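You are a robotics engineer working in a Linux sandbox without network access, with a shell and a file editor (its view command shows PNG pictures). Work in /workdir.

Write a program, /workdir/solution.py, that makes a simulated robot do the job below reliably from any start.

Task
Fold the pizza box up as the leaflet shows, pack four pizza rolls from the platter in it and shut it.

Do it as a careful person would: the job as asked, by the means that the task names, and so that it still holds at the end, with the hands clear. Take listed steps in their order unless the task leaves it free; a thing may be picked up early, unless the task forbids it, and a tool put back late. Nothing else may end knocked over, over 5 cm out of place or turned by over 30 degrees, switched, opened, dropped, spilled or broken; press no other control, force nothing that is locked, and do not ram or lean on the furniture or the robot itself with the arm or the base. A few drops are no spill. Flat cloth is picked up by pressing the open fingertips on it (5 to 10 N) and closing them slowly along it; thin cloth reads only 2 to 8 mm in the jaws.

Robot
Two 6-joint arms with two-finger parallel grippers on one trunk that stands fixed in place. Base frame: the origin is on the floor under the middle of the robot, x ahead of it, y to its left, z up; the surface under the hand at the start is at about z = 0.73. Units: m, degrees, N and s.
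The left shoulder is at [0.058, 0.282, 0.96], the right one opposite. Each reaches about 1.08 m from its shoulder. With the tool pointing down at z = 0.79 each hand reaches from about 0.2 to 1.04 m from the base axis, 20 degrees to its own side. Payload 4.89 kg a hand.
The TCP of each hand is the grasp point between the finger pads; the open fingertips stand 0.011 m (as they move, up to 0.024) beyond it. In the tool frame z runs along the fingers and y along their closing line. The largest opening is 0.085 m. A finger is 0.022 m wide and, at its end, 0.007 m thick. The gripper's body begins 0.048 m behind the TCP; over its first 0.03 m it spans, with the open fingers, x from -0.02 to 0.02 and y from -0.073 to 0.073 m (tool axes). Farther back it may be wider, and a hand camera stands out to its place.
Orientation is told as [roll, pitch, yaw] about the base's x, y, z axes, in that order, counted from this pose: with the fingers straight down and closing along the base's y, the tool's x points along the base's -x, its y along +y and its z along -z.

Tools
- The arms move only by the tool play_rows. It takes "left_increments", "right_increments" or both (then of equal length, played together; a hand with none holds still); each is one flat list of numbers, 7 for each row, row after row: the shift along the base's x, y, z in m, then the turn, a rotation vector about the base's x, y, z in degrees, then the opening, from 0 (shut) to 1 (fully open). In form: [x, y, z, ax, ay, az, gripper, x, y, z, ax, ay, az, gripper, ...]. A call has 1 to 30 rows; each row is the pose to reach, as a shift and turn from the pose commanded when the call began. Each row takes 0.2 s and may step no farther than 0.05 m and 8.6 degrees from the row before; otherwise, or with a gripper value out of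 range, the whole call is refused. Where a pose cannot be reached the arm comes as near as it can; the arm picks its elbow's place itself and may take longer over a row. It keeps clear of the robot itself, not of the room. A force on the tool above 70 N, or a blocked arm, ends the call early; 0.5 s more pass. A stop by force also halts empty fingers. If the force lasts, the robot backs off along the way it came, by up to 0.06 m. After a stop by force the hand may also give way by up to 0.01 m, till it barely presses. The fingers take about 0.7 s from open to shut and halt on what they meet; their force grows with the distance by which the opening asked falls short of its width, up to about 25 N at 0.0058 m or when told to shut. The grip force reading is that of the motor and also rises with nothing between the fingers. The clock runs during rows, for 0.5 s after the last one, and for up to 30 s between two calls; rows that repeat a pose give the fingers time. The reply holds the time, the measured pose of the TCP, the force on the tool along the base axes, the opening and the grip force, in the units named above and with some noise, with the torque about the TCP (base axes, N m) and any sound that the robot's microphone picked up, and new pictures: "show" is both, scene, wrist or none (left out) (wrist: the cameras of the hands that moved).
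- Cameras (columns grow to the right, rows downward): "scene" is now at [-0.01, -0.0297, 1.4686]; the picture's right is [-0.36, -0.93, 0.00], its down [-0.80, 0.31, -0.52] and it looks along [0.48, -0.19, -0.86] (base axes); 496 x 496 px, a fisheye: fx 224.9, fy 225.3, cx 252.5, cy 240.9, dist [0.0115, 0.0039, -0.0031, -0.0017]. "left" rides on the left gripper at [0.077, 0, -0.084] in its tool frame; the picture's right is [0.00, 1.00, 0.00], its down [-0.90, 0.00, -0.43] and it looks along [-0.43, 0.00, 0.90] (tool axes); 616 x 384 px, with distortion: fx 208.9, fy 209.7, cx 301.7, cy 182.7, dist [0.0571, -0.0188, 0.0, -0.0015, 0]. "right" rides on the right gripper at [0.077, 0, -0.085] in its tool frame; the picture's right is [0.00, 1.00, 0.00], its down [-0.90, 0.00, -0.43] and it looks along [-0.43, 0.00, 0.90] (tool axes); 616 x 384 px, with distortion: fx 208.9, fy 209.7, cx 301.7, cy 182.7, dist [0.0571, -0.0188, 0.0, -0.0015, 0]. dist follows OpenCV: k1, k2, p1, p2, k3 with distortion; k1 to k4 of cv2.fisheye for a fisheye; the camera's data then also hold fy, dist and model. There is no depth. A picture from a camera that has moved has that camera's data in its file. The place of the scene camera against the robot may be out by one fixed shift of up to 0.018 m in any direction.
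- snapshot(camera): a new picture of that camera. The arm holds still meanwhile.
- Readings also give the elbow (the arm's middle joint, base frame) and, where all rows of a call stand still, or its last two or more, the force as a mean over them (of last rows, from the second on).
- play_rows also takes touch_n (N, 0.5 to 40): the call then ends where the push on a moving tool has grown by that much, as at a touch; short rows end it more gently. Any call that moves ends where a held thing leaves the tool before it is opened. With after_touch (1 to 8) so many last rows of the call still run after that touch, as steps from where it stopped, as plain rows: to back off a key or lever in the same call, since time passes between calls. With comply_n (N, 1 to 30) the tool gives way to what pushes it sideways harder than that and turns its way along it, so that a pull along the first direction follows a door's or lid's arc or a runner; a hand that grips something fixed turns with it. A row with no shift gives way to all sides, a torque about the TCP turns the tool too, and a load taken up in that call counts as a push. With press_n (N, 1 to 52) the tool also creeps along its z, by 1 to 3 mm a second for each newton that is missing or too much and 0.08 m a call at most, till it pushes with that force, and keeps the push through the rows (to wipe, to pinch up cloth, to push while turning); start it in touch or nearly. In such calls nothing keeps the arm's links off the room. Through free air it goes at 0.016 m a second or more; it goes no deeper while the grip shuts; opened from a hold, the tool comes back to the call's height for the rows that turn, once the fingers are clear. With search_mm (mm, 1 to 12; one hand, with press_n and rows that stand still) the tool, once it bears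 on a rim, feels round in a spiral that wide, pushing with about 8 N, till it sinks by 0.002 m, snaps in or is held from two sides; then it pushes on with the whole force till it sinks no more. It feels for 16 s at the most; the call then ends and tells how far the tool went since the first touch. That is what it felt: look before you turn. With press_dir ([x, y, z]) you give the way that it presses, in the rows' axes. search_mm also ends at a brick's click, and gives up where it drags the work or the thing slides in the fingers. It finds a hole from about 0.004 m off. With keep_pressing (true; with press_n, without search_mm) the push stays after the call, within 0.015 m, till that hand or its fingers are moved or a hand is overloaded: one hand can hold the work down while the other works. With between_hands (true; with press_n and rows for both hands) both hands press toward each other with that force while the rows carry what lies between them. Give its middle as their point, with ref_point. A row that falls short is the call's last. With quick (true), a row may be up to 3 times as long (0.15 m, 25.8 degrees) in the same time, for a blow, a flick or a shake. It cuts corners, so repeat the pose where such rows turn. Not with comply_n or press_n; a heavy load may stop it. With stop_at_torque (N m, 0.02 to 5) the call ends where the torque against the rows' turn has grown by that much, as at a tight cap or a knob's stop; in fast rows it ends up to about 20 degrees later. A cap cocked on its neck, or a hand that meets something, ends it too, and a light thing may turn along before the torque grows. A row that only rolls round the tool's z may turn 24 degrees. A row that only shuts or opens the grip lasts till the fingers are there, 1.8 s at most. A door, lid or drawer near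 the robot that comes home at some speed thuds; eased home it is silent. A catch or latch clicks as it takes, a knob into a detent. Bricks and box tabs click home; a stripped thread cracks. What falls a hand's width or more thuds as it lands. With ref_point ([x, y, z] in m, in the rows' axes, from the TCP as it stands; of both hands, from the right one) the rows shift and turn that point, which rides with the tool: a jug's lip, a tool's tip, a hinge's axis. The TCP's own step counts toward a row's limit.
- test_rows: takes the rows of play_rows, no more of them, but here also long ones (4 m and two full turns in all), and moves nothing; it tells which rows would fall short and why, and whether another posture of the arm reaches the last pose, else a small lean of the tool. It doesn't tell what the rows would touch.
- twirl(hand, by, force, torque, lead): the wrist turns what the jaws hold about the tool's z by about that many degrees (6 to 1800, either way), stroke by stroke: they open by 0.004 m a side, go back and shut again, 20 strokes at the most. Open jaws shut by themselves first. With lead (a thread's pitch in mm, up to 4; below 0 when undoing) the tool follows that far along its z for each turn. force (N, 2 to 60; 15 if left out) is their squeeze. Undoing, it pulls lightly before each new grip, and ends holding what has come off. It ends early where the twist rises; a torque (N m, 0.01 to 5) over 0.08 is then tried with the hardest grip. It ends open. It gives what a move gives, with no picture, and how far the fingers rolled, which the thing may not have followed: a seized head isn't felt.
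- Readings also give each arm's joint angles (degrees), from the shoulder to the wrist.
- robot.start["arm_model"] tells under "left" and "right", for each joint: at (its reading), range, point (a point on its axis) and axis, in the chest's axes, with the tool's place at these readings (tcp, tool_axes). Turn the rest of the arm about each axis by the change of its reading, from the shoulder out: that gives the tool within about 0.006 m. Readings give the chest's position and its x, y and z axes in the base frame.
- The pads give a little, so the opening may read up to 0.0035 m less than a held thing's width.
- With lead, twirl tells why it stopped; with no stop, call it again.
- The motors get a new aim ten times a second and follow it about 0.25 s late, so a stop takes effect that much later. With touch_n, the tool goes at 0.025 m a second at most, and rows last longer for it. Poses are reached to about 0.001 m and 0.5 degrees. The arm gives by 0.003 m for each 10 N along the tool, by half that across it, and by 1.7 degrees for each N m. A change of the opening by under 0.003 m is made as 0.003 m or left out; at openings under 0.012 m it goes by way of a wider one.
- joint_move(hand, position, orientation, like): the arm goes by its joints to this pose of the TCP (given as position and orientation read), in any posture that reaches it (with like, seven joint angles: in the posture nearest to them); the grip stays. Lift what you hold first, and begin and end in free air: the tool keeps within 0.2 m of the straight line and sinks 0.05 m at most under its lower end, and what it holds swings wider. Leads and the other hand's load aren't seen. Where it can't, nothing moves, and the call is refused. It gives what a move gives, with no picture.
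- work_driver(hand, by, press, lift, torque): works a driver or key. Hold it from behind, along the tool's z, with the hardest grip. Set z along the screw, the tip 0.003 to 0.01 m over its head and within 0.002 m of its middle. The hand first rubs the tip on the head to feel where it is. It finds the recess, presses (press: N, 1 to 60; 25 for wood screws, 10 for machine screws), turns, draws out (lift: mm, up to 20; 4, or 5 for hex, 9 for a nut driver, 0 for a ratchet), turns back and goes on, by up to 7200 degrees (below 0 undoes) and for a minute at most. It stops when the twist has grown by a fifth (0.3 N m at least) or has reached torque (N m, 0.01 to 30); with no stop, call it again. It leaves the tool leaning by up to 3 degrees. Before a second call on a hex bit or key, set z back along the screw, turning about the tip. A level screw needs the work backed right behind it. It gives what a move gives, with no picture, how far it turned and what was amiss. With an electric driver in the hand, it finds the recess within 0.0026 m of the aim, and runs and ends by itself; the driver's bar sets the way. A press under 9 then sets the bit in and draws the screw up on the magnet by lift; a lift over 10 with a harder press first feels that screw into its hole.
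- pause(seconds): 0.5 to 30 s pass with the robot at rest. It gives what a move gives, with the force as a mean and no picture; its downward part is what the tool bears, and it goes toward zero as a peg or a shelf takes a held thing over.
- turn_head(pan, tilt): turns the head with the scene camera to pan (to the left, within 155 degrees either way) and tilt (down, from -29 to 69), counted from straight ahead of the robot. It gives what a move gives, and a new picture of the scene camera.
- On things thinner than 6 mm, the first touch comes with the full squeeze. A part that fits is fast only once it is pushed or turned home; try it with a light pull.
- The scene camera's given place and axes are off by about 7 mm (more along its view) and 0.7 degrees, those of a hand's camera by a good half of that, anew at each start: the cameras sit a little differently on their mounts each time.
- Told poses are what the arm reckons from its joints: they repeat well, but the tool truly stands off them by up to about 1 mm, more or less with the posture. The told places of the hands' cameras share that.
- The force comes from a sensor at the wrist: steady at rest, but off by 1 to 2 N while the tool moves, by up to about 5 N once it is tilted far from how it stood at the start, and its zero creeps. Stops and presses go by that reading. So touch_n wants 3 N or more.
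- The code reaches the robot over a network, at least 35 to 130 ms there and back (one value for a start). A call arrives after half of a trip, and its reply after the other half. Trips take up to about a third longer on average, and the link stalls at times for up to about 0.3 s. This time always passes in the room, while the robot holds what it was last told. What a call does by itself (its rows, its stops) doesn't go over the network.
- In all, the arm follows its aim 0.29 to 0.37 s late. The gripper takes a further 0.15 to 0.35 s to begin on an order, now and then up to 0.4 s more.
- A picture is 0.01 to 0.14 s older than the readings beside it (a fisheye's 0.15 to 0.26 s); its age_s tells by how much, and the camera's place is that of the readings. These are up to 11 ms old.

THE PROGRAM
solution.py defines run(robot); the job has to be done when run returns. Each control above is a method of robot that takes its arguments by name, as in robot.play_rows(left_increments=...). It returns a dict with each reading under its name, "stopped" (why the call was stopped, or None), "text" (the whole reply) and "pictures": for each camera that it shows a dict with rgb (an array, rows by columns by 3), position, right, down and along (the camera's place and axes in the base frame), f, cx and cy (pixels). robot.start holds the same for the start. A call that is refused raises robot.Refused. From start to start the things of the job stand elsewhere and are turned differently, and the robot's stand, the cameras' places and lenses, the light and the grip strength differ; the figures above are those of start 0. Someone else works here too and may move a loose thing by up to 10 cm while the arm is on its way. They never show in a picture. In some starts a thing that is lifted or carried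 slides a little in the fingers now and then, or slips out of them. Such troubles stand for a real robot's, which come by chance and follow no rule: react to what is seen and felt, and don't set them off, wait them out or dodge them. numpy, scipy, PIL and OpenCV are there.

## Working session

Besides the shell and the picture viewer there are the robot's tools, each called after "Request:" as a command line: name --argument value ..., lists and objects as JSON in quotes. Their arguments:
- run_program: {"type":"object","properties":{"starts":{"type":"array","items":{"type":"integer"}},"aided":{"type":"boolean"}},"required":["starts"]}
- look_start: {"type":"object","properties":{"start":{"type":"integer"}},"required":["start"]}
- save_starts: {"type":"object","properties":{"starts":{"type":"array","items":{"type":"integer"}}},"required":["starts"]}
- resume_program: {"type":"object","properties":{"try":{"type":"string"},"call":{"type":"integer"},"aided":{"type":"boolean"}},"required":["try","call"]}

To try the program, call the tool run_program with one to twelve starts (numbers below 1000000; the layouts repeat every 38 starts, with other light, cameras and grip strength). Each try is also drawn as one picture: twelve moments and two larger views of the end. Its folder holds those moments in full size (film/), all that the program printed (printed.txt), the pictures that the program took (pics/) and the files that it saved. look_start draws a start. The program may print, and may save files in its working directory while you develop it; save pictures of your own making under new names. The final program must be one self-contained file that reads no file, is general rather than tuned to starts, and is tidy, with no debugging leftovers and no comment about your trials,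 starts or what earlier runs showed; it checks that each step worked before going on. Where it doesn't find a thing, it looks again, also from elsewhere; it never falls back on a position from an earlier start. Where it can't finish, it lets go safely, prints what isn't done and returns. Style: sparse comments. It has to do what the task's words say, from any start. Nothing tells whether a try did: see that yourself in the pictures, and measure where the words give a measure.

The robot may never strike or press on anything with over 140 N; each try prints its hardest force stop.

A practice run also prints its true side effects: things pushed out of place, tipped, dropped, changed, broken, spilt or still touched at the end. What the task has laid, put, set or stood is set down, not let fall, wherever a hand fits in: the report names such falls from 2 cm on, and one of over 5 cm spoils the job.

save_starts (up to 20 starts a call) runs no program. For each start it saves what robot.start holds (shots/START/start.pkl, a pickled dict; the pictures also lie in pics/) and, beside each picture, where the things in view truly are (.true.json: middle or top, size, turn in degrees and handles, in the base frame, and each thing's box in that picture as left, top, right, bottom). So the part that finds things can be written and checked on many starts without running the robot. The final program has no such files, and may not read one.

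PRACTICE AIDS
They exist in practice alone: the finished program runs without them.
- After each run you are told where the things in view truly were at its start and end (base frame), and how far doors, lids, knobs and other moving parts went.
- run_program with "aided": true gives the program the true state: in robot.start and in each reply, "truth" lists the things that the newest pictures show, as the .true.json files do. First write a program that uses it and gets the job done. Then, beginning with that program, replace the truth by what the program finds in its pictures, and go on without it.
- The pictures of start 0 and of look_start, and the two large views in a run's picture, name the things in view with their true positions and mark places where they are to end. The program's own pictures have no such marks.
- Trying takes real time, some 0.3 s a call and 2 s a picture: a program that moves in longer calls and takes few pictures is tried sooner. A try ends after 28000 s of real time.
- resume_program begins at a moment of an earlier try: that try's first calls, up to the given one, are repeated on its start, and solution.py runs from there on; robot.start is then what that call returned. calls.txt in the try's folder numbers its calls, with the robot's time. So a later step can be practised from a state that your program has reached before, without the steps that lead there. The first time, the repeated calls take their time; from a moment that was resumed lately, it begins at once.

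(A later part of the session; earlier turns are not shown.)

Request:
run_program --starts '[155,157,158,160,161,162,164,167,169,171,172,173]' --aided true

```text
start 155: the program ran to its end; ended at 710 s after 371 calls; force stops 0; side effects: none; picture: runs/061_start155/film.png
truly, at the start (base frame, m): pizza box middle [0.664, -0.061, 0.731], turned 112.0 degrees; pizza roll middle [0.882, 0.252, 0.745], turned 41.0 degrees; pizza box inside top [0.663, -0.061, 0.733], turned 112.0 degrees; pizza roll middle [0.942, 0.182, 0.745], turned -179.0 degrees; pizza roll middle [0.818, 0.197, 0.745], turned 111.0 degrees; pizza roll middle [0.878, 0.127, 0.745], turned -109.0 degrees; pizza box left side middle [0.707, -0.164, 0.731], turned to -0.0 degrees (shut 90.0, open 0.0); pizza box left back ear middle [0.599, -0.209, 0.731], turned to 0.0 degrees (shut 90.0, open 0.0); pizza box back wall middle [0.556, -0.105, 0.731], turned to -0.0 degrees (shut 90.0, open 0.0); pizza box left front ear middle [0.815, -0.119, 0.731], turned to -0.0 degrees (shut 90.0, open 0.0); pizza box left lid wing middle [0.488, -0.244, 0.731], turned to 0.0 degrees (shut 90.0, open 0.0); pizza box front wall middle [0.773, -0.016, 0.731], turned to -0.0 degrees (shut 90.0, open 0.0); pizza box lid middle [0.452, -0.148, 0.731], turned to -0.0 degrees (shut 90.0, open 0.0); pizza box wall top middle [0.799, -0.005, 0.731], turned to -0.0 degrees (shut 90.0, open 0.0); pizza box right side middle [0.621, 0.043, 0.731], turned to -0.0 degrees (shut 90.0, open 0.0); pizza box inner wall middle [0.826, 0.006, 0.731], turned to -0.0 degrees (shut 90.0, open 0.0)
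truly, at the end (base frame, m): pizza box wall top middle [0.693, 0.001, 0.783], turned to 80.9 degrees (shut 90.0, open 0.0); pizza box front wall middle [0.694, 0.004, 0.757], turned to 89.5 degrees (shut 90.0, open 0.0); pizza box inner wall middle [0.691, -0.002, 0.758], turned to 98.1 degrees (shut 90.0, open 0.0); pizza box lid flap middle [0.687, -0.009, 0.76], turned to 102.5 degrees (shut 90.0, open 0.0); pizza box back wall middle [0.603, -0.155, 0.757], turned to 90.5 degrees (shut 90.0, open 0.0); pizza box lid middle [0.646, -0.08, 0.782], turned to 90.1 degrees (shut 90.0, open 0.0); pizza box left lid wing middle [0.719, -0.118, 0.762], turned to 87.8 degrees (shut 90.0, open 0.0); pizza box right lid wing middle [0.576, -0.036, 0.762], turned to 87.9 degrees (shut 90.0, open 0.0); pizza box right side middle [0.573, -0.032, 0.757], turned to 89.8 degrees (shut 90.0, open 0.0); pizza box left side middle [0.724, -0.119, 0.757], turned to 89.3 degrees (shut 90.0, open 0.0); platter middle [0.88, 0.189, 0.735], turned -139.0 degrees
truly, parts that move: pizza box left side turns from 90 (shut) to 0 (open) degrees: -0 at the start, -0 to 145.6 on the way, 89.3 at the end; pizza box left back ear turns from 90 (shut) to 0 (open) degrees: 0 at the start, -26.2 to 151.6 on the way, 90 at the end; pizza box back wall turns from 90 (shut) to 0 (open) degrees: -0 at the start, -0 to 90.5 on the way, 90.5 at the end; pizza box left front ear turns from 90 (shut) to 0 (open) degrees: -0 at the start, -26.2 to 153.6 on the way, 89.6 at the end; pizza box left lid wing turns from 90 (shut) to 0 (open) degrees: 0 at the start, 0 to 111.9 on the way, 87.8 at the end; pizza box front wall turns from 90 (shut) to 0 (open) degrees: -0 at the start, -0 to 90.2 on the way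, 89.5 at the end; pizza box lid turns from 90 (shut) to 0 (open) degrees: -0 at the start, -1.2 to 90.1 on the way, 90.1 at the end; pizza box wall top turns from 90 (shut) to 0 (open) degrees: -0 at the start, -0 to 147.6 on the way, 80.9 at the end
ALL DONE

start 157: the program ran to its end; ended at 718 s after 351 calls; force stops 0; side effects: none; picture: runs/061_start157/film.png
truly, at the start (base frame, m): pizza box middle [0.491, 0.242, 0.731], turned -170.0 degrees; pizza roll middle [0.56, 0.665, 0.745], turned 23.0 degrees; pizza box inside top [0.491, 0.241, 0.733], turned -170.0 degrees; pizza roll middle [0.466, 0.583, 0.745], turned 173.0 degrees; pizza roll middle [0.477, 0.675, 0.745], turned -47.0 degrees; pizza roll middle [0.549, 0.573, 0.745], turned -117.0 degrees; pizza box lid middle [0.529, 0.016, 0.731], turned to 0.0 degrees (shut 90.0, open 0.0); pizza box right lid wing middle [0.429, -0.004, 0.731], turned to 0.0 degrees (shut 90.0, open 0.0); pizza box back wall middle [0.51, 0.127, 0.731], turned to -0.0 degrees (shut 90.0, open 0.0); pizza box right back ear middle [0.4, 0.109, 0.731], turned to 0.0 degrees (shut 90.0, open 0.0); pizza box lid flap middle [0.547, -0.09, 0.731], turned to 0.0 degrees (shut 90.0, open 0.0); pizza box left lid wing middle [0.63, 0.03, 0.731], turned to 0.0 degrees (shut 90.0, open 0.0); pizza box left back ear middle [0.621, 0.146, 0.731], turned to 0.0 degrees (shut 90.0, open 0.0); pizza box inner wall middle [0.462, 0.414, 0.731], turned to 0.0 degrees (shut 90.0, open 0.0); pizza box right side middle [0.38, 0.224, 0.731], turned to 0.0 degrees (shut 90.0, open 0.0); pizza box right front ear middle [0.361, 0.34, 0.731], turned to -0.0 degrees (shut 90.0, open 0.0)
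truly, at the end (base frame, m): pizza box wall top middle [0.465, 0.212, 0.783], turned to 81.2 degrees (shut 90.0, open 0.0); pizza box front wall middle [0.465, 0.215, 0.757], turned to 89.5 degrees (shut 90.0, open 0.0); pizza box inner wall middle [0.465, 0.208, 0.758], turned to 97.9 degrees (shut 90.0, open 0.0); pizza box back wall middle [0.47, 0.032, 0.757], turned to 90.5 degrees (shut 90.0, open 0.0); pizza box lid middle [0.467, 0.119, 0.781], turned to 90.3 degrees (shut 90.0, open 0.0); pizza box right lid wing middle [0.384, 0.12, 0.761], turned to 87.9 degrees (shut 90.0, open 0.0); pizza box left lid wing middle [0.55, 0.124, 0.761], turned to 87.9 degrees (shut 90.0, open 0.0); pizza box right side middle [0.38, 0.121, 0.757], turned to 89.7 degrees (shut 90.0, open 0.0); pizza box left side middle [0.554, 0.126, 0.757], turned to 89.3 degrees (shut 90.0, open 0.0); pizza box leaflet middle [0.778, 0.341, 0.863], turned -75.0 degrees; platter middle [0.513, 0.624, 0.735], turned -7.0 degrees
truly, parts that move: pizza box lid turns from 90 (shut) to 0 (open) degrees: 0 at the start, -1.1 to 90.3 on the way, 90.3 at the end; pizza box right lid wing turns from 90 (shut) to 0 (open) degrees: 0 at the start, 0 to 113.9 on the way, 87.9 at the end; pizza box back wall turns from 90 (shut) to 0 (open) degrees: -0 at the start, -0 to 90.5 on the way, 90.5 at the end; pizza box right back ear turns from 90 (shut) to 0 (open) degrees: 0 at the start, -37.9 to 149.8 on the way, 90 at the end; pizza box lid flap turns from 90 (shut) to 0 (open) degrees: 0 at the start, 0 to 172 on the way, 102.6 at the end; pizza box left lid wing turns from 90 (shut) to 0 (open) degrees: 0 at the start, 0 to 112.8 on the way, 87.9 at the end; pizza box left back ear turns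 from 90 (shut) to 0 (open) degrees: 0 at the start, -21 to 150.5 on the way, 90 at the end; pizza box inner wall turns from 90 (shut) to 0 (open) degrees: 0 at the start, -2.8 to 108.7 on the way, 97.9 at the end
ALL DONE

start 158: the program ran to its end; ended at 754 s after 380 calls; force stops 0; side effects: none; picture: runs/061_start158/film.png
truly, at the start (base frame, m): pizza box middle [0.686, -0.208, 0.731], turned 139.0 degrees; pizza roll middle [0.883, 0.066, 0.745], turned 17.0 degrees; pizza box inside top [0.685, -0.21, 0.733], turned 139.0 degrees; pizza roll middle [0.929, 0.137, 0.745], turned 87.0 degrees; pizza roll middle [1.006, 0.087, 0.745], turned -53.0 degrees; pizza roll middle [0.961, 0.017, 0.745], turned -123.0 degrees; pizza box back wall middle [0.609, -0.297, 0.731], turned to -0.0 degrees (shut 90.0, open 0.0); pizza box right back ear middle [0.525, -0.223, 0.731], turned to 0.0 degrees (shut 90.0, open 0.0); pizza box left back ear middle [0.694, -0.37, 0.731], turned to 0.0 degrees (shut 90.0, open 0.0); pizza box right side middle [0.602, -0.135, 0.731], turned to 0.0 degrees (shut 90.0, open 0.0); pizza box left side middle [0.771, -0.282, 0.731], turned to 0.0 degrees (shut 90.0, open 0.0); pizza box lid middle [0.536, -0.381, 0.731], turned to 0.0 degrees (shut 90.0, open 0.0); pizza box right lid wing middle [0.457, -0.317, 0.731], turned to 0.0 degrees (shut 90.0, open 0.0); pizza box left lid wing middle [0.611, -0.451, 0.731], turned to 0.0 degrees (shut 90.0, open 0.0); pizza box front wall middle [0.763, -0.12, 0.731], turned to -0.0 degrees (shut 90.0, open 0.0); pizza box right front ear middle [0.679, -0.046, 0.731], turned to -0.0 degrees (shut 90.0, open 0.0)
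truly, at the end (base frame, m): pizza box wall top middle [0.67, 0.015, 0.783], turned to 80.7 degrees (shut 90.0, open 0.0); pizza box back wall middle [0.579, -0.139, 0.757], turned to 90.5 degrees (shut 90.0, open 0.0); pizza box front wall middle [0.672, 0.018, 0.757], turned to 89.5 degrees (shut 90.0, open 0.0); pizza box inner wall middle [0.668, 0.012, 0.758], turned to 98.4 degrees (shut 90.0, open 0.0); pizza box lid middle [0.623, -0.065, 0.781], turned to 90.5 degrees (shut 90.0, open 0.0); pizza box right lid wing middle [0.553, -0.02, 0.761], turned to 87.9 degrees (shut 90.0, open 0.0); pizza box left lid wing middle [0.696, -0.104, 0.761], turned to 87.9 degrees (shut 90.0, open 0.0); pizza box right side middle [0.551, -0.017, 0.757], turned to 89.7 degrees (shut 90.0, open 0.0); pizza box left side middle [0.7, -0.105, 0.757], turned to 89.5 degrees (shut 90.0, open 0.0); platter middle [0.946, 0.078, 0.735], turned 57.0 degrees; pizza box leaflet middle [0.954, -0.314, 0.863], turned -141.0 degrees
truly, parts that move: pizza box back wall turns from 90 (shut) to 0 (open) degrees: -0 at the start, -0.1 to 90.5 on the way, 90.5 at the end; pizza box right back ear turns from 90 (shut) to 0 (open) degrees: 0 at the start, -41.5 to 150.3 on the way, 90 at the end; pizza box left back ear turns from 90 (shut) to 0 (open) degrees: 0 at the start, -30.2 to 151.3 on the way, 90 at the end; pizza box right side turns from 90 (shut) to 0 (open) degrees: 0 at the start, 0 to 150 on the way, 89.7 at the end; pizza box left side turns from 90 (shut) to 0 (open) degrees: 0 at the start, 0 to 147.4 on the way, 89.5 at the end; pizza box lid turns from 90 (shut) to 0 (open) degrees: 0 at the start, -1.1 to 90.5 on the way, 90.5 at the end; pizza box right lid wing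 turns from 90 (shut) to 0 (open) degrees: 0 at the start, 0 to 113.9 on the way, 87.9 at the end; pizza box left lid wing turns from 90 (shut) to 0 (open) degrees: 0 at the start, 0 to 113.9 on the way, 87.9 at the end
ALL DONE

start 160: the program ran to its end; ended at 697 s after 350 calls; force stops 0; side effects: none; picture: runs/061_start160/film.png
truly, at the start (base frame, m): pizza box middle [0.627, -0.113, 0.731], turned 120.0 degrees; pizza roll middle [0.91, 0.061, 0.745], turned -112.0 degrees; pizza box inside top [0.625, -0.113, 0.733], turned 120.0 degrees; pizza roll middle [0.825, 0.096, 0.745], turned 28.0 degrees; pizza roll middle [0.856, 0.173, 0.745], turned 98.0 degrees; pizza roll middle [0.942, 0.139, 0.745], turned -42.0 degrees; pizza box left side middle [0.682, -0.21, 0.731], turned to -0.0 degrees (shut 90.0, open 0.0); pizza box left back ear middle [0.581, -0.268, 0.731], turned to 0.0 degrees (shut 90.0, open 0.0); pizza box back wall middle [0.525, -0.171, 0.731], turned to -0.0 degrees (shut 90.0, open 0.0); pizza box left front ear middle [0.784, -0.152, 0.731], turned to -0.0 degrees (shut 90.0, open 0.0); pizza box front wall middle [0.729, -0.055, 0.731], turned to -0.0 degrees (shut 90.0, open 0.0); pizza box left lid wing middle [0.475, -0.316, 0.731], turned to 0.0 degrees (shut 90.0, open 0.0); pizza box wall top middle [0.754, -0.04, 0.731], turned to -0.0 degrees (shut 90.0, open 0.0); pizza box right side middle [0.571, -0.015, 0.731], turned to -0.0 degrees (shut 90.0, open 0.0); pizza box lid middle [0.427, -0.226, 0.731], turned to 0.0 degrees (shut 90.0, open 0.0); pizza box right back ear middle [0.47, -0.073, 0.731], turned to 0.0 degrees (shut 90.0, open 0.0)
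truly, at the end (base frame, m): pizza box wall top middle [0.688, -0.008, 0.783], turned to 80.7 degrees (shut 90.0, open 0.0); pizza box front wall middle [0.69, -0.005, 0.757], turned to 89.5 degrees (shut 90.0, open 0.0); pizza box inner wall middle [0.686, -0.011, 0.758], turned to 98.4 degrees (shut 90.0, open 0.0); pizza box back wall middle [0.599, -0.164, 0.757], turned to 90.5 degrees (shut 90.0, open 0.0); pizza box lid middle [0.642, -0.089, 0.781], turned to 90.6 degrees (shut 90.0, open 0.0); pizza box left lid wing middle [0.716, -0.127, 0.761], turned to 87.9 degrees (shut 90.0, open 0.0); pizza box right lid wing middle [0.572, -0.046, 0.761], turned to 87.9 degrees (shut 90.0, open 0.0); pizza box left side middle [0.72, -0.128, 0.757], turned to 89.3 degrees (shut 90.0, open 0.0); pizza box right side middle [0.569, -0.042, 0.757], turned to 89.7 degrees (shut 90.0, open 0.0); platter middle [0.883, 0.117, 0.735], turned 68.0 degrees; pizza box leaflet middle [0.966, -0.374, 0.863], turned -148.0 degrees
truly, parts that move: pizza box left side turns from 90 (shut) to 0 (open) degrees: -0 at the start, -0 to 146.6 on the way, 89.3 at the end; pizza box left back ear turns from 90 (shut) to 0 (open) degrees: 0 at the start, -27.9 to 153.4 on the way, 90 at the end; pizza box back wall turns from 90 (shut) to 0 (open) degrees: -0 at the start, -0.1 to 90.5 on the way, 90.5 at the end; pizza box left front ear turns from 90 (shut) to 0 (open) degrees: -0 at the start, -27.9 to 151.9 on the way, 89.6 at the end; pizza box front wall turns from 90 (shut) to 0 (open) degrees: -0 at the start, -0 to 90.5 on the way, 89.5 at the end; pizza box left lid wing turns from 90 (shut) to 0 (open) degrees: 0 at the start, 0 to 109.4 on the way, 87.9 at the end; pizza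 box wall top turns from 90 (shut) to 0 (open) degrees: -0 at the start, -0 to 148.4 on the way, 80.7 at the end; pizza box right side turns from 90 (shut) to 0 (open) degrees: -0 at the start, -0 to 150.6 on the way, 89.7 at the end
ALL DONE

start 161: the program ran to its end; ended at 721 s after 355 calls; force stops 0; side effects: none; picture: runs/061_start161/film.png
truly, at the start (base frame, m): pizza box middle [0.699, -0.061, 0.731], turned 171.0 degrees; pizza roll middle [1.029, 0.166, 0.745], turned -64.0 degrees; pizza box inside top [0.699, -0.062, 0.733], turned 171.0 degrees; pizza roll middle [0.971, 0.105, 0.745], turned -134.0 degrees; pizza roll middle [0.904, 0.169, 0.745], turned 6.0 degrees; pizza roll middle [0.962, 0.23, 0.745], turned 76.0 degrees; pizza box back wall middle [0.681, -0.176, 0.731], turned to -0.0 degrees (shut 90.0, open 0.0); pizza box right back ear middle [0.57, -0.158, 0.731], turned to 0.0 degrees (shut 90.0, open 0.0); pizza box lid middle [0.663, -0.287, 0.731], turned to 0.0 degrees (shut 90.0, open 0.0); pizza box left back ear middle [0.791, -0.194, 0.731], turned to 0.0 degrees (shut 90.0, open 0.0); pizza box right lid wing middle [0.562, -0.274, 0.731], turned to 0.0 degrees (shut 90.0, open 0.0); pizza box left lid wing middle [0.763, -0.306, 0.731], turned to 0.0 degrees (shut 90.0, open 0.0); pizza box right side middle [0.589, -0.043, 0.731], turned to 0.0 degrees (shut 90.0, open 0.0); pizza box left side middle [0.81, -0.078, 0.731], turned to 0.0 degrees (shut 90.0, open 0.0); pizza box lid flap middle [0.646, -0.393, 0.731], turned to 0.0 degrees (shut 90.0, open 0.0); pizza box front wall middle [0.718, 0.055, 0.731], turned to -0.0 degrees (shut 90.0, open 0.0)
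truly, at the end (base frame, m): pizza box wall top middle [0.673, 0.013, 0.783], turned to 81.1 degrees (shut 90.0, open 0.0); pizza box back wall middle [0.591, -0.146, 0.757], turned to 90.5 degrees (shut 90.0, open 0.0); pizza box front wall middle [0.675, 0.016, 0.757], turned to 89.5 degrees (shut 90.0, open 0.0); pizza box inner wall middle [0.672, 0.01, 0.758], turned to 98.0 degrees (shut 90.0, open 0.0); pizza box lid middle [0.631, -0.069, 0.781], turned to 90.2 degrees (shut 90.0, open 0.0); pizza box left lid wing middle [0.706, -0.104, 0.761], turned to 87.9 degrees (shut 90.0, open 0.0); pizza box right lid wing middle [0.559, -0.028, 0.761], turned to 87.9 degrees (shut 90.0, open 0.0); pizza box left side middle [0.71, -0.105, 0.757], turned to 89.6 degrees (shut 90.0, open 0.0); pizza box right side middle [0.556, -0.025, 0.757], turned to 89.3 degrees (shut 90.0, open 0.0); platter middle [0.967, 0.167, 0.735], turned 46.0 degrees
truly, parts that move: pizza box back wall turns from 90 (shut) to 0 (open) degrees: -0 at the start, -0 to 90.5 on the way, 90.5 at the end; pizza box right back ear turns from 90 (shut) to 0 (open) degrees: 0 at the start, -33.9 to 150.3 on the way, 90 at the end; pizza box lid turns from 90 (shut) to 0 (open) degrees: 0 at the start, -1.2 to 90.2 on the way, 90.2 at the end; pizza box left back ear turns from 90 (shut) to 0 (open) degrees: 0 at the start, -27.9 to 149.8 on the way, 90 at the end; pizza box right lid wing turns from 90 (shut) to 0 (open) degrees: 0 at the start, 0 to 114 on the way, 87.9 at the end; pizza box left lid wing turns from 90 (shut) to 0 (open) degrees: 0 at the start, 0 to 111.2 on the way, 87.9 at the end; pizza box right side turns from 90 (shut) to 0 (open) degrees: 0 at the start, 0 to 148.2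 on the way, 89.3 at the end; pizza box left side turns from 90 (shut) to 0 (open) degrees: 0 at the start, 0 to 146.6 on the way, 89.6 at the end
ALL DONE

start 162: the program ran to its end; ended at 756 s after 372 calls; force stops 0; side effects: none; picture: runs/061_start162/film.png
truly, at the start (base frame, m): pizza box middle [0.742, -0.091, 0.731], turned 116.0 degrees; pizza roll middle [1.022, 0.228, 0.745], turned -41.0 degrees; pizza box inside top [0.74, -0.091, 0.733], turned 116.0 degrees; pizza roll middle [0.962, 0.159, 0.745], turned 99.0 degrees; pizza roll middle [0.898, 0.214, 0.745], turned 169.0 degrees; pizza roll middle [0.959, 0.283, 0.745], turned 29.0 degrees; pizza box lid middle [0.536, -0.192, 0.731], turned to 0.0 degrees (shut 90.0, open 0.0); pizza box right lid wing middle [0.488, -0.103, 0.731], turned to 0.0 degrees (shut 90.0, open 0.0); pizza box back wall middle [0.637, -0.143, 0.731], turned to -0.0 degrees (shut 90.0, open 0.0); pizza box right back ear middle [0.587, -0.042, 0.731], turned to 0.0 degrees (shut 90.0, open 0.0); pizza box lid flap middle [0.44, -0.24, 0.731], turned to 0.0 degrees (shut 90.0, open 0.0); pizza box left lid wing middle [0.579, -0.285, 0.731], turned to 0.0 degrees (shut 90.0, open 0.0); pizza box left back ear middle [0.687, -0.243, 0.731], turned to 0.0 degrees (shut 90.0, open 0.0); pizza box right side middle [0.692, 0.01, 0.731], turned to 0.0 degrees (shut 90.0, open 0.0); pizza box left side middle [0.792, -0.191, 0.731], turned to 0.0 degrees (shut 90.0, open 0.0)
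truly, at the end (base frame, m): pizza box wall top middle [0.695, -0.001, 0.783], turned to 81.1 degrees (shut 90.0, open 0.0); pizza box front wall middle [0.696, 0.001, 0.757], turned to 89.5 degrees (shut 90.0, open 0.0); pizza box inner wall middle [0.693, -0.005, 0.758], turned to 98.0 degrees (shut 90.0, open 0.0); pizza box back wall middle [0.605, -0.157, 0.757], turned to 90.5 degrees (shut 90.0, open 0.0); pizza box lid flap middle [0.689, -0.011, 0.759], turned to 102.6 degrees (shut 90.0, open 0.0); pizza box lid middle [0.648, -0.082, 0.781], turned to 90.5 degrees (shut 90.0, open 0.0); pizza box left lid wing middle [0.721, -0.121, 0.761], turned to 88.0 degrees (shut 90.0, open 0.0); pizza box right lid wing middle [0.578, -0.038, 0.761], turned to 88.0 degrees (shut 90.0, open 0.0); pizza box left side middle [0.725, -0.121, 0.757], turned to 89.9 degrees (shut 90.0, open 0.0); pizza box right side middle [0.575, -0.035, 0.757], turned to 90.0 degrees (shut 90.0, open 0.0); platter middle [0.96, 0.221, 0.735], turned 139.0 degrees; pizza box leaflet middle [1.032, -0.218, 0.863], turned -123.0 degrees
truly, parts that move: pizza box lid turns from 90 (shut) to 0 (open) degrees: 0 at the start, -1.2 to 90.5 on the way, 90.5 at the end; pizza box right lid wing turns from 90 (shut) to 0 (open) degrees: 0 at the start, 0 to 114.1 on the way, 88 at the end; pizza box back wall turns from 90 (shut) to 0 (open) degrees: -0 at the start, -0 to 90.5 on the way, 90.5 at the end; pizza box right back ear turns from 90 (shut) to 0 (open) degrees: 0 at the start, -41.6 to 150.3 on the way, 90 at the end; pizza box lid flap turns from 90 (shut) to 0 (open) degrees: 0 at the start, 0 to 172 on the way, 102.6 at the end; pizza box left lid wing turns from 90 (shut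) to 0 (open) degrees: 0 at the start, 0 to 112 on the way, 88 at the end; pizza box left back ear turns from 90 (shut) to 0 (open) degrees: 0 at the start, -27.9 to 150.8 on the way, 90 at the end; pizza box right side turns from 90 (shut) to 0 (open) degrees: 0 at the start, 0 to 150.1 on the way, 90 at the end
ALL DONE

start 164: the program ran to its end; ended at 85 s after 56 calls; force stops 0; side effects: none; picture: runs/061_start164/film.png
truly, at the start (base frame, m): pizza box middle [0.435, 0.255, 0.731], turned -169.0 degrees; pizza roll middle [0.507, 0.668, 0.745], turned 93.0 degrees; pizza box inside top [0.435, 0.254, 0.733], turned -169.0 degrees; pizza roll middle [0.599, 0.672, 0.745], turned -127.0 degrees; pizza roll middle [0.511, 0.584, 0.745], turned 163.0 degrees; pizza roll middle [0.603, 0.588, 0.745], turned -57.0 degrees; pizza box left lid wing middle [0.581, 0.047, 0.731], turned to 0.0 degrees (shut 90.0, open 0.0); pizza box lid middle [0.48, 0.031, 0.731], turned to 0.0 degrees (shut 90.0, open 0.0); pizza box left back ear middle [0.568, 0.163, 0.731], turned to 0.0 degrees (shut 90.0, open 0.0); platter middle [0.555, 0.628, 0.735], turned -87.0 degrees; pizza box back wall middle [0.458, 0.14, 0.731], turned to -0.0 degrees (shut 90.0, open 0.0); pizza box lid flap middle [0.501, -0.075, 0.731], turned to 0.0 degrees (shut 90.0, open 0.0); pizza box right lid wing middle [0.381, 0.007, 0.731], turned to 0.0 degrees (shut 90.0, open 0.0); pizza box right back ear middle [0.348, 0.119, 0.731], turned to 0.0 degrees (shut 90.0, open 0.0); pizza box left side middle [0.545, 0.277, 0.731], turned to 0.0 degrees (shut 90.0, open 0.0); pizza box inner wall middle [0.401, 0.427, 0.731], turned to 0.0 degrees (shut 90.0, open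 0.0)
truly, at the end (base frame, m): pizza box middle [0.435, 0.255, 0.732], turned -168.0 degrees; pizza box inside top [0.436, 0.253, 0.733], turned -168.0 degrees; pizza roll middle [0.599, 0.672, 0.745], turned -127.0 degrees; pizza roll middle [0.511, 0.584, 0.745], turned 163.0 degrees; pizza roll middle [0.603, 0.588, 0.745], turned -57.0 degrees; pizza box left front ear middle [0.522, 0.393, 0.732], turned to 0.0 degrees (shut 90.0, open 0.0); pizza box right back ear middle [0.349, 0.118, 0.732], turned to 0.0 degrees (shut 90.0, open 0.0); pizza box right lid wing middle [0.382, 0.007, 0.732], turned to -0.0 degrees (shut 90.0, open 0.0); pizza box back wall middle [0.459, 0.14, 0.732], turned to -0.0 degrees (shut 90.0, open 0.0); pizza box wall top middle [0.406, 0.398, 0.732], turned to -0.0 degrees (shut 90.0, open 0.0); pizza box inner wall middle [0.4, 0.426, 0.732], turned to -0.0 degrees (shut 90.0, open 0.0); pizza box front wall middle [0.412, 0.37, 0.732], turned to 0.0 degrees (shut 90.0, open 0.0); pizza box left side middle [0.545, 0.277, 0.732], turned to -0.0 degrees (shut 90.0, open 0.0); pizza box lid middle [0.481, 0.03, 0.732], turned to 0.0 degrees (shut 90.0, open 0.0); pizza box right side middle [0.325, 0.233, 0.732], turned to 0.0 degrees (shut 90.0, open 0.0); platter middle [0.555, 0.628, 0.735], turned -87.0 degrees
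truly, parts that move: pizza box left lid wing turns from 90 (shut) to 0 (open) degrees: 0 at the start, 0 to 0 on the way, -0 at the end; pizza box lid turns from 90 (shut) to 0 (open) degrees: 0 at the start, 0 to 0 on the way, 0 at the end; pizza box left back ear turns from 90 (shut) to 0 (open) degrees: 0 at the start, 0 to 0 on the way, 0 at the end; pizza box back wall turns from 90 (shut) to 0 (open) degrees: -0 at the start, -0 to -0 on the way, -0 at the end; pizza box lid flap turns from 90 (shut) to 0 (open) degrees: 0 at the start, 0 to 0 on the way, -0 at the end; pizza box right lid wing turns from 90 (shut) to 0 (open) degrees: 0 at the start, 0 to 0 on the way, -0 at the end; pizza box right back ear turns from 90 (shut) to 0 (open) degrees: 0 at the start, 0 to 0 on the way, 0 at the end; pizza box left side turns from 90 (shut) to 0 (open) degrees: 0 at the start, 0 to 0 on the way, -0 at the end
Not done: place the blank

start 167: the program ran to its end; ended at 695 s after 343 calls; force stops 0; side effects: none; picture: runs/061_start167/film.png
truly, at the start (base frame, m): pizza box middle [0.676, -0.042, 0.731], turned 155.0 degrees; pizza roll middle [0.805, 0.289, 0.745], turned -1.0 degrees; pizza box inside top [0.675, -0.043, 0.733], turned 155.0 degrees; pizza roll middle [0.928, 0.27, 0.745], turned -71.0 degrees; pizza roll middle [0.863, 0.217, 0.745], turned -141.0 degrees; pizza roll middle [0.87, 0.342, 0.745], turned 69.0 degrees; pizza box back wall middle [0.626, -0.148, 0.731], turned to -0.0 degrees (shut 90.0, open 0.0); pizza box right side middle [0.574, 0.006, 0.731], turned to 0.0 degrees (shut 90.0, open 0.0); pizza box left side middle [0.777, -0.089, 0.731], turned to 0.0 degrees (shut 90.0, open 0.0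); pizza box right back ear middle [0.525, -0.1, 0.731], turned to 0.0 degrees (shut 90.0, open 0.0); pizza box front wall middle [0.726, 0.064, 0.731], turned to -0.0 degrees (shut 90.0, open 0.0); pizza box left back ear middle [0.728, -0.195, 0.731], turned to 0.0 degrees (shut 90.0, open 0.0); pizza box wall top middle [0.738, 0.091, 0.731], turned to -0.0 degrees (shut 90.0, open 0.0); pizza box right front ear middle [0.624, 0.112, 0.731], turned to -0.0 degrees (shut 90.0, open 0.0); pizza box left front ear middle [0.827, 0.017, 0.731], turned to -0.0 degrees (shut 90.0, open 0.0); pizza box lid middle [0.578, -0.249, 0.731], turned to 0.0 degrees (shut 90.0, open 0.0)
truly, at the end (base frame, m): pizza box wall top middle [0.645, 0.073, 0.783], turned to 81.5 degrees (shut 90.0, open 0.0); pizza box front wall middle [0.646, 0.076, 0.757], turned to 89.5 degrees (shut 90.0, open 0.0); pizza box inner wall middle [0.643, 0.07, 0.758], turned to 97.6 degrees (shut 90.0, open 0.0); pizza box back wall middle [0.567, -0.089, 0.757], turned to 90.5 degrees (shut 90.0, open 0.0); pizza box lid middle [0.605, -0.011, 0.781], turned to 90.6 degrees (shut 90.0, open 0.0); pizza box left lid wing middle [0.681, -0.044, 0.761], turned to 87.9 degrees (shut 90.0, open 0.0); pizza box right side middle [0.528, 0.03, 0.757], turned to 89.8 degrees (shut 90.0, open 0.0); pizza box left side middle [0.685, -0.044, 0.757], turned to 89.5 degrees (shut 90.0, open 0.0); platter middle [0.866, 0.279, 0.735], turned 39.0 degrees; pizza box leaflet middle [0.958, -0.209, 0.863], turned -123.0 degrees
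truly, parts that move: pizza box back wall turns from 90 (shut) to 0 (open) degrees: -0 at the start, -0 to 90.5 on the way, 90.5 at the end; pizza box right side turns from 90 (shut) to 0 (open) degrees: 0 at the start, 0 to 148.6 on the way, 89.8 at the end; pizza box left side turns from 90 (shut) to 0 (open) degrees: 0 at the start, 0 to 145.7 on the way, 89.5 at the end; pizza box right back ear turns from 90 (shut) to 0 (open) degrees: 0 at the start, -35.4 to 152.9 on the way, 90 at the end; pizza box front wall turns from 90 (shut) to 0 (open) degrees: -0 at the start, -0 to 89.9 on the way, 89.5 at the end; pizza box left back ear turns from 90 (shut) to 0 (open) degrees: 0 at the start, -26.3 to 150.8 on the way, 90 at the end; pizza box wall top turns from 90 (shut) to 0 (open) degrees: -0 at the start, -0 to 147.5 on the way, 81.5 at the end; pizza box right front ear turns from 90 (shut) to 0 (open) degrees: -0 at the start, -35.5 to 150.6 on the way, 89.6 at the end
ALL DONE

start 169: the program ran to its end; ended at 643 s after 329 calls; force stops 0; side effects: none; picture: runs/061_start169/film.png
truly, at the start (base frame, m): pizza box middle [0.605, -0.105, 0.731], turned 154.0 degrees; pizza roll middle [0.87, 0.222, 0.745], turned 54.0 degrees; pizza box inside top [0.604, -0.106, 0.733], turned 154.0 degrees; pizza roll middle [0.831, 0.104, 0.745], turned -156.0 degrees; pizza roll middle [0.908, 0.138, 0.745], turned -86.0 degrees; pizza roll middle [0.794, 0.188, 0.745], turned -16.0 degrees; pizza box left side middle [0.706, -0.153, 0.731], turned to 0.0 degrees (shut 90.0, open 0.0); pizza box left back ear middle [0.655, -0.258, 0.731], turned to 0.0 degrees (shut 90.0, open 0.0); pizza box back wall middle [0.554, -0.21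, 0.731], turned to -0.0 degrees (shut 90.0, open 0.0); pizza box left front ear middle [0.756, -0.047, 0.731], turned to -0.0 degrees (shut 90.0, open 0.0); pizza box front wall middle [0.655, 0.001, 0.731], turned to -0.0 degrees (shut 90.0, open 0.0); platter middle [0.851, 0.163, 0.735], turned 24.0 degrees; pizza box left lid wing middle [0.596, -0.359, 0.731], turned to 0.0 degrees (shut 90.0, open 0.0); pizza box leaflet middle [0.943, -0.246, 0.863], turned -130.0 degrees; pizza box right side middle [0.503, -0.056, 0.731], turned to 0.0 degrees (shut 90.0, open 0.0); pizza box lid middle [0.505, -0.311, 0.731], turned to 0.0 degrees (shut 90.0, open 0.0)
truly, at the end (base frame, m): pizza box wall top middle [0.64, 0.046, 0.783], turned to 81.3 degrees (shut 90.0, open 0.0); pizza box front wall middle [0.642, 0.049, 0.757], turned to 89.5 degrees (shut 90.0, open 0.0); pizza box back wall middle [0.567, -0.118, 0.757], turned to 90.5 degrees (shut 90.0, open 0.0); pizza box inner wall middle [0.639, 0.043, 0.758], turned to 97.8 degrees (shut 90.0, open 0.0); pizza box lid flap middle [0.636, 0.036, 0.76], turned to 102.6 degrees (shut 90.0, open 0.0); pizza box lid middle [0.602, -0.038, 0.781], turned to 90.3 degrees (shut 90.0, open 0.0); pizza box left lid wing middle [0.679, -0.07, 0.761], turned to 88.0 degrees (shut 90.0, open 0.0); pizza box right lid wing middle [0.528, -0.002, 0.761], turned to 88.0 degrees (shut 90.0, open 0.0); pizza box left side middle [0.683, -0.07, 0.757], turned to 89.9 degrees (shut 90.0, open 0.0); pizza box right side middle [0.525, 0.001, 0.757], turned to 90.0 degrees (shut 90.0, open 0.0); platter middle [0.851, 0.163, 0.735], turned 24.0 degrees; pizza box leaflet middle [0.943, -0.246, 0.863], turned -130.0 degrees
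truly, parts that move: pizza box left side turns from 90 (shut) to 0 (open) degrees: 0 at the start, 0 to 146.8 on the way, 89.9 at the end; pizza box left back ear turns from 90 (shut) to 0 (open) degrees: 0 at the start, -27.9 to 150.1 on the way, 90 at the end; pizza box back wall turns from 90 (shut) to 0 (open) degrees: -0 at the start, -0 to 90.5 on the way, 90.5 at the end; pizza box left front ear turns from 90 (shut) to 0 (open) degrees: -0 at the start, -27.9 to 150.3 on the way, 89.6 at the end; pizza box front wall turns from 90 (shut) to 0 (open) degrees: -0 at the start, -0 to 89.9 on the way, 89.5 at the end; pizza box left lid wing turns from 90 (shut) to 0 (open) degrees: 0 at the start, 0 to 112 on the way, 88 at the end; pizza box right side turns from 90 (shut) to 0 (open) degrees: 0 at the start, 0 to 149 on the way, 90 at the end; pizza box lid turns from 90 (shut) to 0 (open) degrees: 0 at the start, -1.2 to 90.3 on the way, 90.3 at the end
ALL DONE

start 171: the program ran to its end; ended at 655 s after 329 calls; force stops 0; side effects: none; picture: runs/061_start171/film.png
truly, at the start (base frame, m): pizza box middle [0.689, -0.18, 0.731], turned 133.0 degrees; pizza roll middle [0.868, 0.074, 0.745], turned 16.0 degrees; pizza box inside top [0.688, -0.181, 0.733], turned 133.0 degrees; pizza roll middle [0.944, 0.023, 0.745], turned -124.0 degrees; pizza roll middle [0.915, 0.144, 0.745], turned 86.0 degrees; pizza roll middle [0.991, 0.093, 0.745], turned -54.0 degrees; pizza box back wall middle [0.604, -0.261, 0.731], turned to -0.0 degrees (shut 90.0, open 0.0); pizza box right back ear middle [0.527, -0.179, 0.731], turned to 0.0 degrees (shut 90.0, open 0.0); pizza box lid middle [0.522, -0.338, 0.731], turned to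 0.0 degrees (shut 90.0, open 0.0); pizza box left back ear middle [0.681, -0.342, 0.731], turned to 0.0 degrees (shut 90.0, open 0.0); pizza box right side middle [0.612, -0.099, 0.731], turned to 0.0 degrees (shut 90.0, open 0.0); pizza box right lid wing middle [0.45, -0.266, 0.731], turned to 0.0 degrees (shut 90.0, open 0.0); pizza box left side middle [0.766, -0.262, 0.731], turned to 0.0 degrees (shut 90.0, open 0.0); pizza box left lid wing middle [0.59, -0.414, 0.731], turned to 0.0 degrees (shut 90.0, open 0.0); pizza box front wall middle [0.774, -0.1, 0.731], turned to -0.0 degrees (shut 90.0, open 0.0); pizza box lid flap middle [0.444, -0.411, 0.731], turned to 0.0 degrees (shut 90.0, open 0.0)
truly, at the end (base frame, m): pizza box wall top middle [0.679, -0.019, 0.783], turned to 81.4 degrees (shut 90.0, open 0.0); pizza box back wall middle [0.587, -0.173, 0.757], turned to 90.5 degrees (shut 90.0, open 0.0); pizza box front wall middle [0.681, -0.016, 0.757], turned to 89.5 degrees (shut 90.0, open 0.0); pizza box inner wall middle [0.677, -0.022, 0.758], turned to 97.7 degrees (shut 90.0, open 0.0); pizza box lid flap middle [0.673, -0.029, 0.759], turned to 102.6 degrees (shut 90.0, open 0.0); pizza box lid middle [0.631, -0.099, 0.781], turned to 90.4 degrees (shut 90.0, open 0.0); pizza box right side middle [0.559, -0.05, 0.757], turned to 90.0 degrees (shut 90.0, open 0.0); pizza box left side middle [0.708, -0.139, 0.757], turned to 89.4 degrees (shut 90.0, open 0.0); platter middle [0.929, 0.084, 0.735], turned 56.0 degrees
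truly, parts that move: pizza box back wall turns from 90 (shut) to 0 (open) degrees: -0 at the start, -0.1 to 90.5 on the way, 90.5 at the end; pizza box right back ear turns from 90 (shut) to 0 (open) degrees: 0 at the start, -49.1 to 151 on the way, 90 at the end; pizza box lid turns from 90 (shut) to 0 (open) degrees: 0 at the start, -1.2 to 90.4 on the way, 90.4 at the end; pizza box left back ear turns from 90 (shut) to 0 (open) degrees: 0 at the start, -29.4 to 151.6 on the way, 90 at the end; pizza box right side turns from 90 (shut) to 0 (open) degrees: 0 at the start, 0 to 152 on the way, 90 at the end; pizza box right lid wing turns from 90 (shut) to 0 (open) degrees: 0 at the start, 0 to 117.1 on the way, 88 at the end; pizza box left side turns from 90 (shut) to 0 (open) degrees: 0 at the start, 0 to 147.2 on the way, 89.4 at the end; pizza box left lid wing turns from 90 (shut) to 0 (open) degrees: 0 at the start, 0 to 113.9 on the way, 87.6 at the end
ALL DONE

start 172: the program ran to its end; ended at 690 s after 351 calls; force stops 0; side effects: none; picture: runs/061_start172/film.png
truly, at the start (base frame, m): pizza box middle [0.699, -0.051, 0.731], turned 121.0 degrees; pizza roll middle [0.974, 0.057, 0.745], turned -100.0 degrees; pizza box inside top [0.697, -0.052, 0.733], turned 121.0 degrees; pizza roll middle [0.958, 0.18, 0.745], turned 50.0 degrees; pizza roll middle [0.904, 0.116, 0.745], turned 120.0 degrees; pizza roll middle [1.028, 0.121, 0.745], turned -170.0 degrees; pizza box lid middle [0.502, -0.168, 0.731], turned to 0.0 degrees (shut 90.0, open 0.0); pizza box left lid wing middle [0.551, -0.258, 0.731], turned to 0.0 degrees (shut 90.0, open 0.0); pizza box lid flap middle [0.41, -0.223, 0.731], turned to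 0.0 degrees (shut 90.0, open 0.0); pizza box back wall middle [0.598, -0.111, 0.731], turned to -0.0 degrees (shut 90.0, open 0.0); pizza box left back ear middle [0.656, -0.207, 0.731], turned to 0.0 degrees (shut 90.0, open 0.0); pizza box right lid wing middle [0.447, -0.083, 0.731], turned to 0.0 degrees (shut 90.0, open 0.0); pizza box right back ear middle [0.541, -0.015, 0.731], turned to 0.0 degrees (shut 90.0, open 0.0); pizza box right front ear middle [0.742, 0.106, 0.731], turned to -0.0 degrees (shut 90.0, open 0.0); pizza box right side middle [0.641, 0.045, 0.731], turned to 0.0 degrees (shut 90.0, open 0.0); pizza box left side middle [0.756, -0.147, 0.731], turned to 0.0 degrees (shut 90.0, open 0.0)
truly, at the end (base frame, m): pizza box wall top middle [0.654, -0.007, 0.783], turned to 80.5 degrees (shut 90.0, open 0.0); pizza box back wall middle [0.563, -0.162, 0.757], turned to 90.5 degrees (shut 90.0, open 0.0); pizza box front wall middle [0.656, -0.004, 0.757], turned to 89.5 degrees (shut 90.0, open 0.0); pizza box lid flap middle [0.648, -0.017, 0.76], turned to 102.6 degrees (shut 90.0, open 0.0); pizza box inner wall middle [0.652, -0.01, 0.758], turned to 98.5 degrees (shut 90.0, open 0.0); pizza box lid middle [0.607, -0.087, 0.782], turned to 90.0 degrees (shut 90.0, open 0.0); pizza box right lid wing middle [0.537, -0.042, 0.762], turned to 87.8 degrees (shut 90.0, open 0.0); pizza box left lid wing middle [0.68, -0.126, 0.762], turned to 87.8 degrees (shut 90.0, open 0.0); pizza box right side middle [0.534, -0.039, 0.757], turned to 89.2 degrees (shut 90.0, open 0.0); pizza box left side middle [0.684, -0.127, 0.757], turned to 89.2 degrees (shut 90.0, open 0.0); platter middle [0.966, 0.119, 0.735], turned -130.0 degrees; pizza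 box leaflet middle [0.974, -0.208, 0.863], turned -134.0 degrees
truly, parts that move: pizza box lid turns from 90 (shut) to 0 (open) degrees: 0 at the start, -1.1 to 90 on the way, 90 at the end; pizza box left lid wing turns from 90 (shut) to 0 (open) degrees: 0 at the start, 0 to 112.7 on the way, 87.8 at the end; pizza box lid flap turns from 90 (shut) to 0 (open) degrees: 0 at the start, 0 to 172 on the way, 102.6 at the end; pizza box back wall turns from 90 (shut) to 0 (open) degrees: -0 at the start, -0.1 to 90.5 on the way, 90.5 at the end; pizza box left back ear turns from 90 (shut) to 0 (open) degrees: 0 at the start, -27.9 to 150.5 on the way, 90 at the end; pizza box right lid wing turns from 90 (shut) to 0 (open) degrees: 0 at the start, 0 to 111.8 on the way, 87.8 at the end; pizza box right back ear turns from 90 (shut) to 0 (open) degrees: 0 at the start, -29.6 to 151.5 on the way, 90 at the end; pizza box right front ear turns from 90 (shut) to 0 (open) degrees: -0 at the start, -29.7 to 152.6 on the way, 89.6 at the end
ALL DONE

start 173: the program ran to its end; ended at 678 s after 339 calls; force stops 0; side effects: none; picture: runs/061_start173/film.png
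truly, at the start (base frame, m): pizza box middle [0.651, -0.195, 0.731], turned 142.0 degrees; pizza roll middle [0.881, 0.129, 0.745], turned -4.0 degrees; pizza box inside top [0.65, -0.196, 0.733], turned 142.0 degrees; pizza roll middle [0.76, 0.1, 0.745], turned 146.0 degrees; pizza roll middle [0.812, 0.176, 0.745], turned -74.0 degrees; pizza roll middle [0.829, 0.053, 0.745], turned -144.0 degrees; pizza box back wall middle [0.579, -0.288, 0.731], turned to -0.0 degrees (shut 90.0, open 0.0); pizza box left side middle [0.74, -0.263, 0.731], turned to 0.0 degrees (shut 90.0, open 0.0); pizza box right side middle [0.562, -0.126, 0.731], turned to 0.0 degrees (shut 90.0, open 0.0); pizza box right front ear middle [0.634, -0.033, 0.731], turned to -0.0 degrees (shut 90.0, open 0.0); pizza box left back ear middle [0.668, -0.356, 0.731], turned to 0.0 degrees (shut 90.0, open 0.0); pizza box right back ear middle [0.491, -0.219, 0.731], turned to 0.0 degrees (shut 90.0, open 0.0); pizza box front wall middle [0.722, -0.102, 0.731], turned to -0.0 degrees (shut 90.0, open 0.0); pizza box lid middle [0.511, -0.376, 0.731], turned to 0.0 degrees (shut 90.0, open 0.0); pizza box wall top middle [0.74, -0.079, 0.731], turned to -0.0 degrees (shut 90.0, open 0.0); pizza box left front ear middle [0.811, -0.17, 0.731], turned to -0.0 degrees (shut 90.0, open 0.0)
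truly, at the end (base frame, m): pizza box wall top middle [0.698, -0.025, 0.783], turned to 80.9 degrees (shut 90.0, open 0.0); pizza box front wall middle [0.7, -0.022, 0.757], turned to 89.5 degrees (shut 90.0, open 0.0); pizza box back wall middle [0.603, -0.177, 0.757], turned to 90.5 degrees (shut 90.0, open 0.0); pizza box inner wall middle [0.696, -0.028, 0.758], turned to 98.2 degrees (shut 90.0, open 0.0); pizza box lid middle [0.649, -0.104, 0.781], turned to 90.6 degrees (shut 90.0, open 0.0); pizza box left lid wing middle [0.721, -0.145, 0.761], turned to 87.9 degrees (shut 90.0, open 0.0); pizza box left side middle [0.725, -0.146, 0.757], turned to 89.8 degrees (shut 90.0, open 0.0); pizza box right side middle [0.578, -0.054, 0.757], turned to 89.9 degrees (shut 90.0, open 0.0); platter middle [0.82, 0.114, 0.735], turned -34.0 degrees; pizza box leaflet middle [0.937, -0.402, 0.863], turned -151.0 degrees
truly, parts that move: pizza box back wall turns from 90 (shut) to 0 (open) degrees: -0 at the start, -0 to 90.5 on the way, 90.5 at the end; pizza box left side turns from 90 (shut) to 0 (open) degrees: 0 at the start, 0 to 146.9 on the way, 89.8 at the end; pizza box right side turns from 90 (shut) to 0 (open) degrees: 0 at the start, 0 to 152 on the way, 89.9 at the end; pizza box right front ear turns from 90 (shut) to 0 (open) degrees: -0 at the start, -48.9 to 151.8 on the way, 89.6 at the end; pizza box left back ear turns from 90 (shut) to 0 (open) degrees: 0 at the start, -28 to 152.2 on the way, 90 at the end; pizza box right back ear turns from 90 (shut) to 0 (open) degrees: 0 at the start, -48.9 to 150.1 on the way, 90 at the end; pizza box front wall turns from 90 (shut) to 0 (open) degrees: -0 at the start, -0 to 90.5 on the way, 89.5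 at the end; pizza box lid turns from 90 (shut) to 0 (open) degrees: 0 at the start, -1.2 to 90.6 on the way, 90.6 at the end
ALL DONE
```

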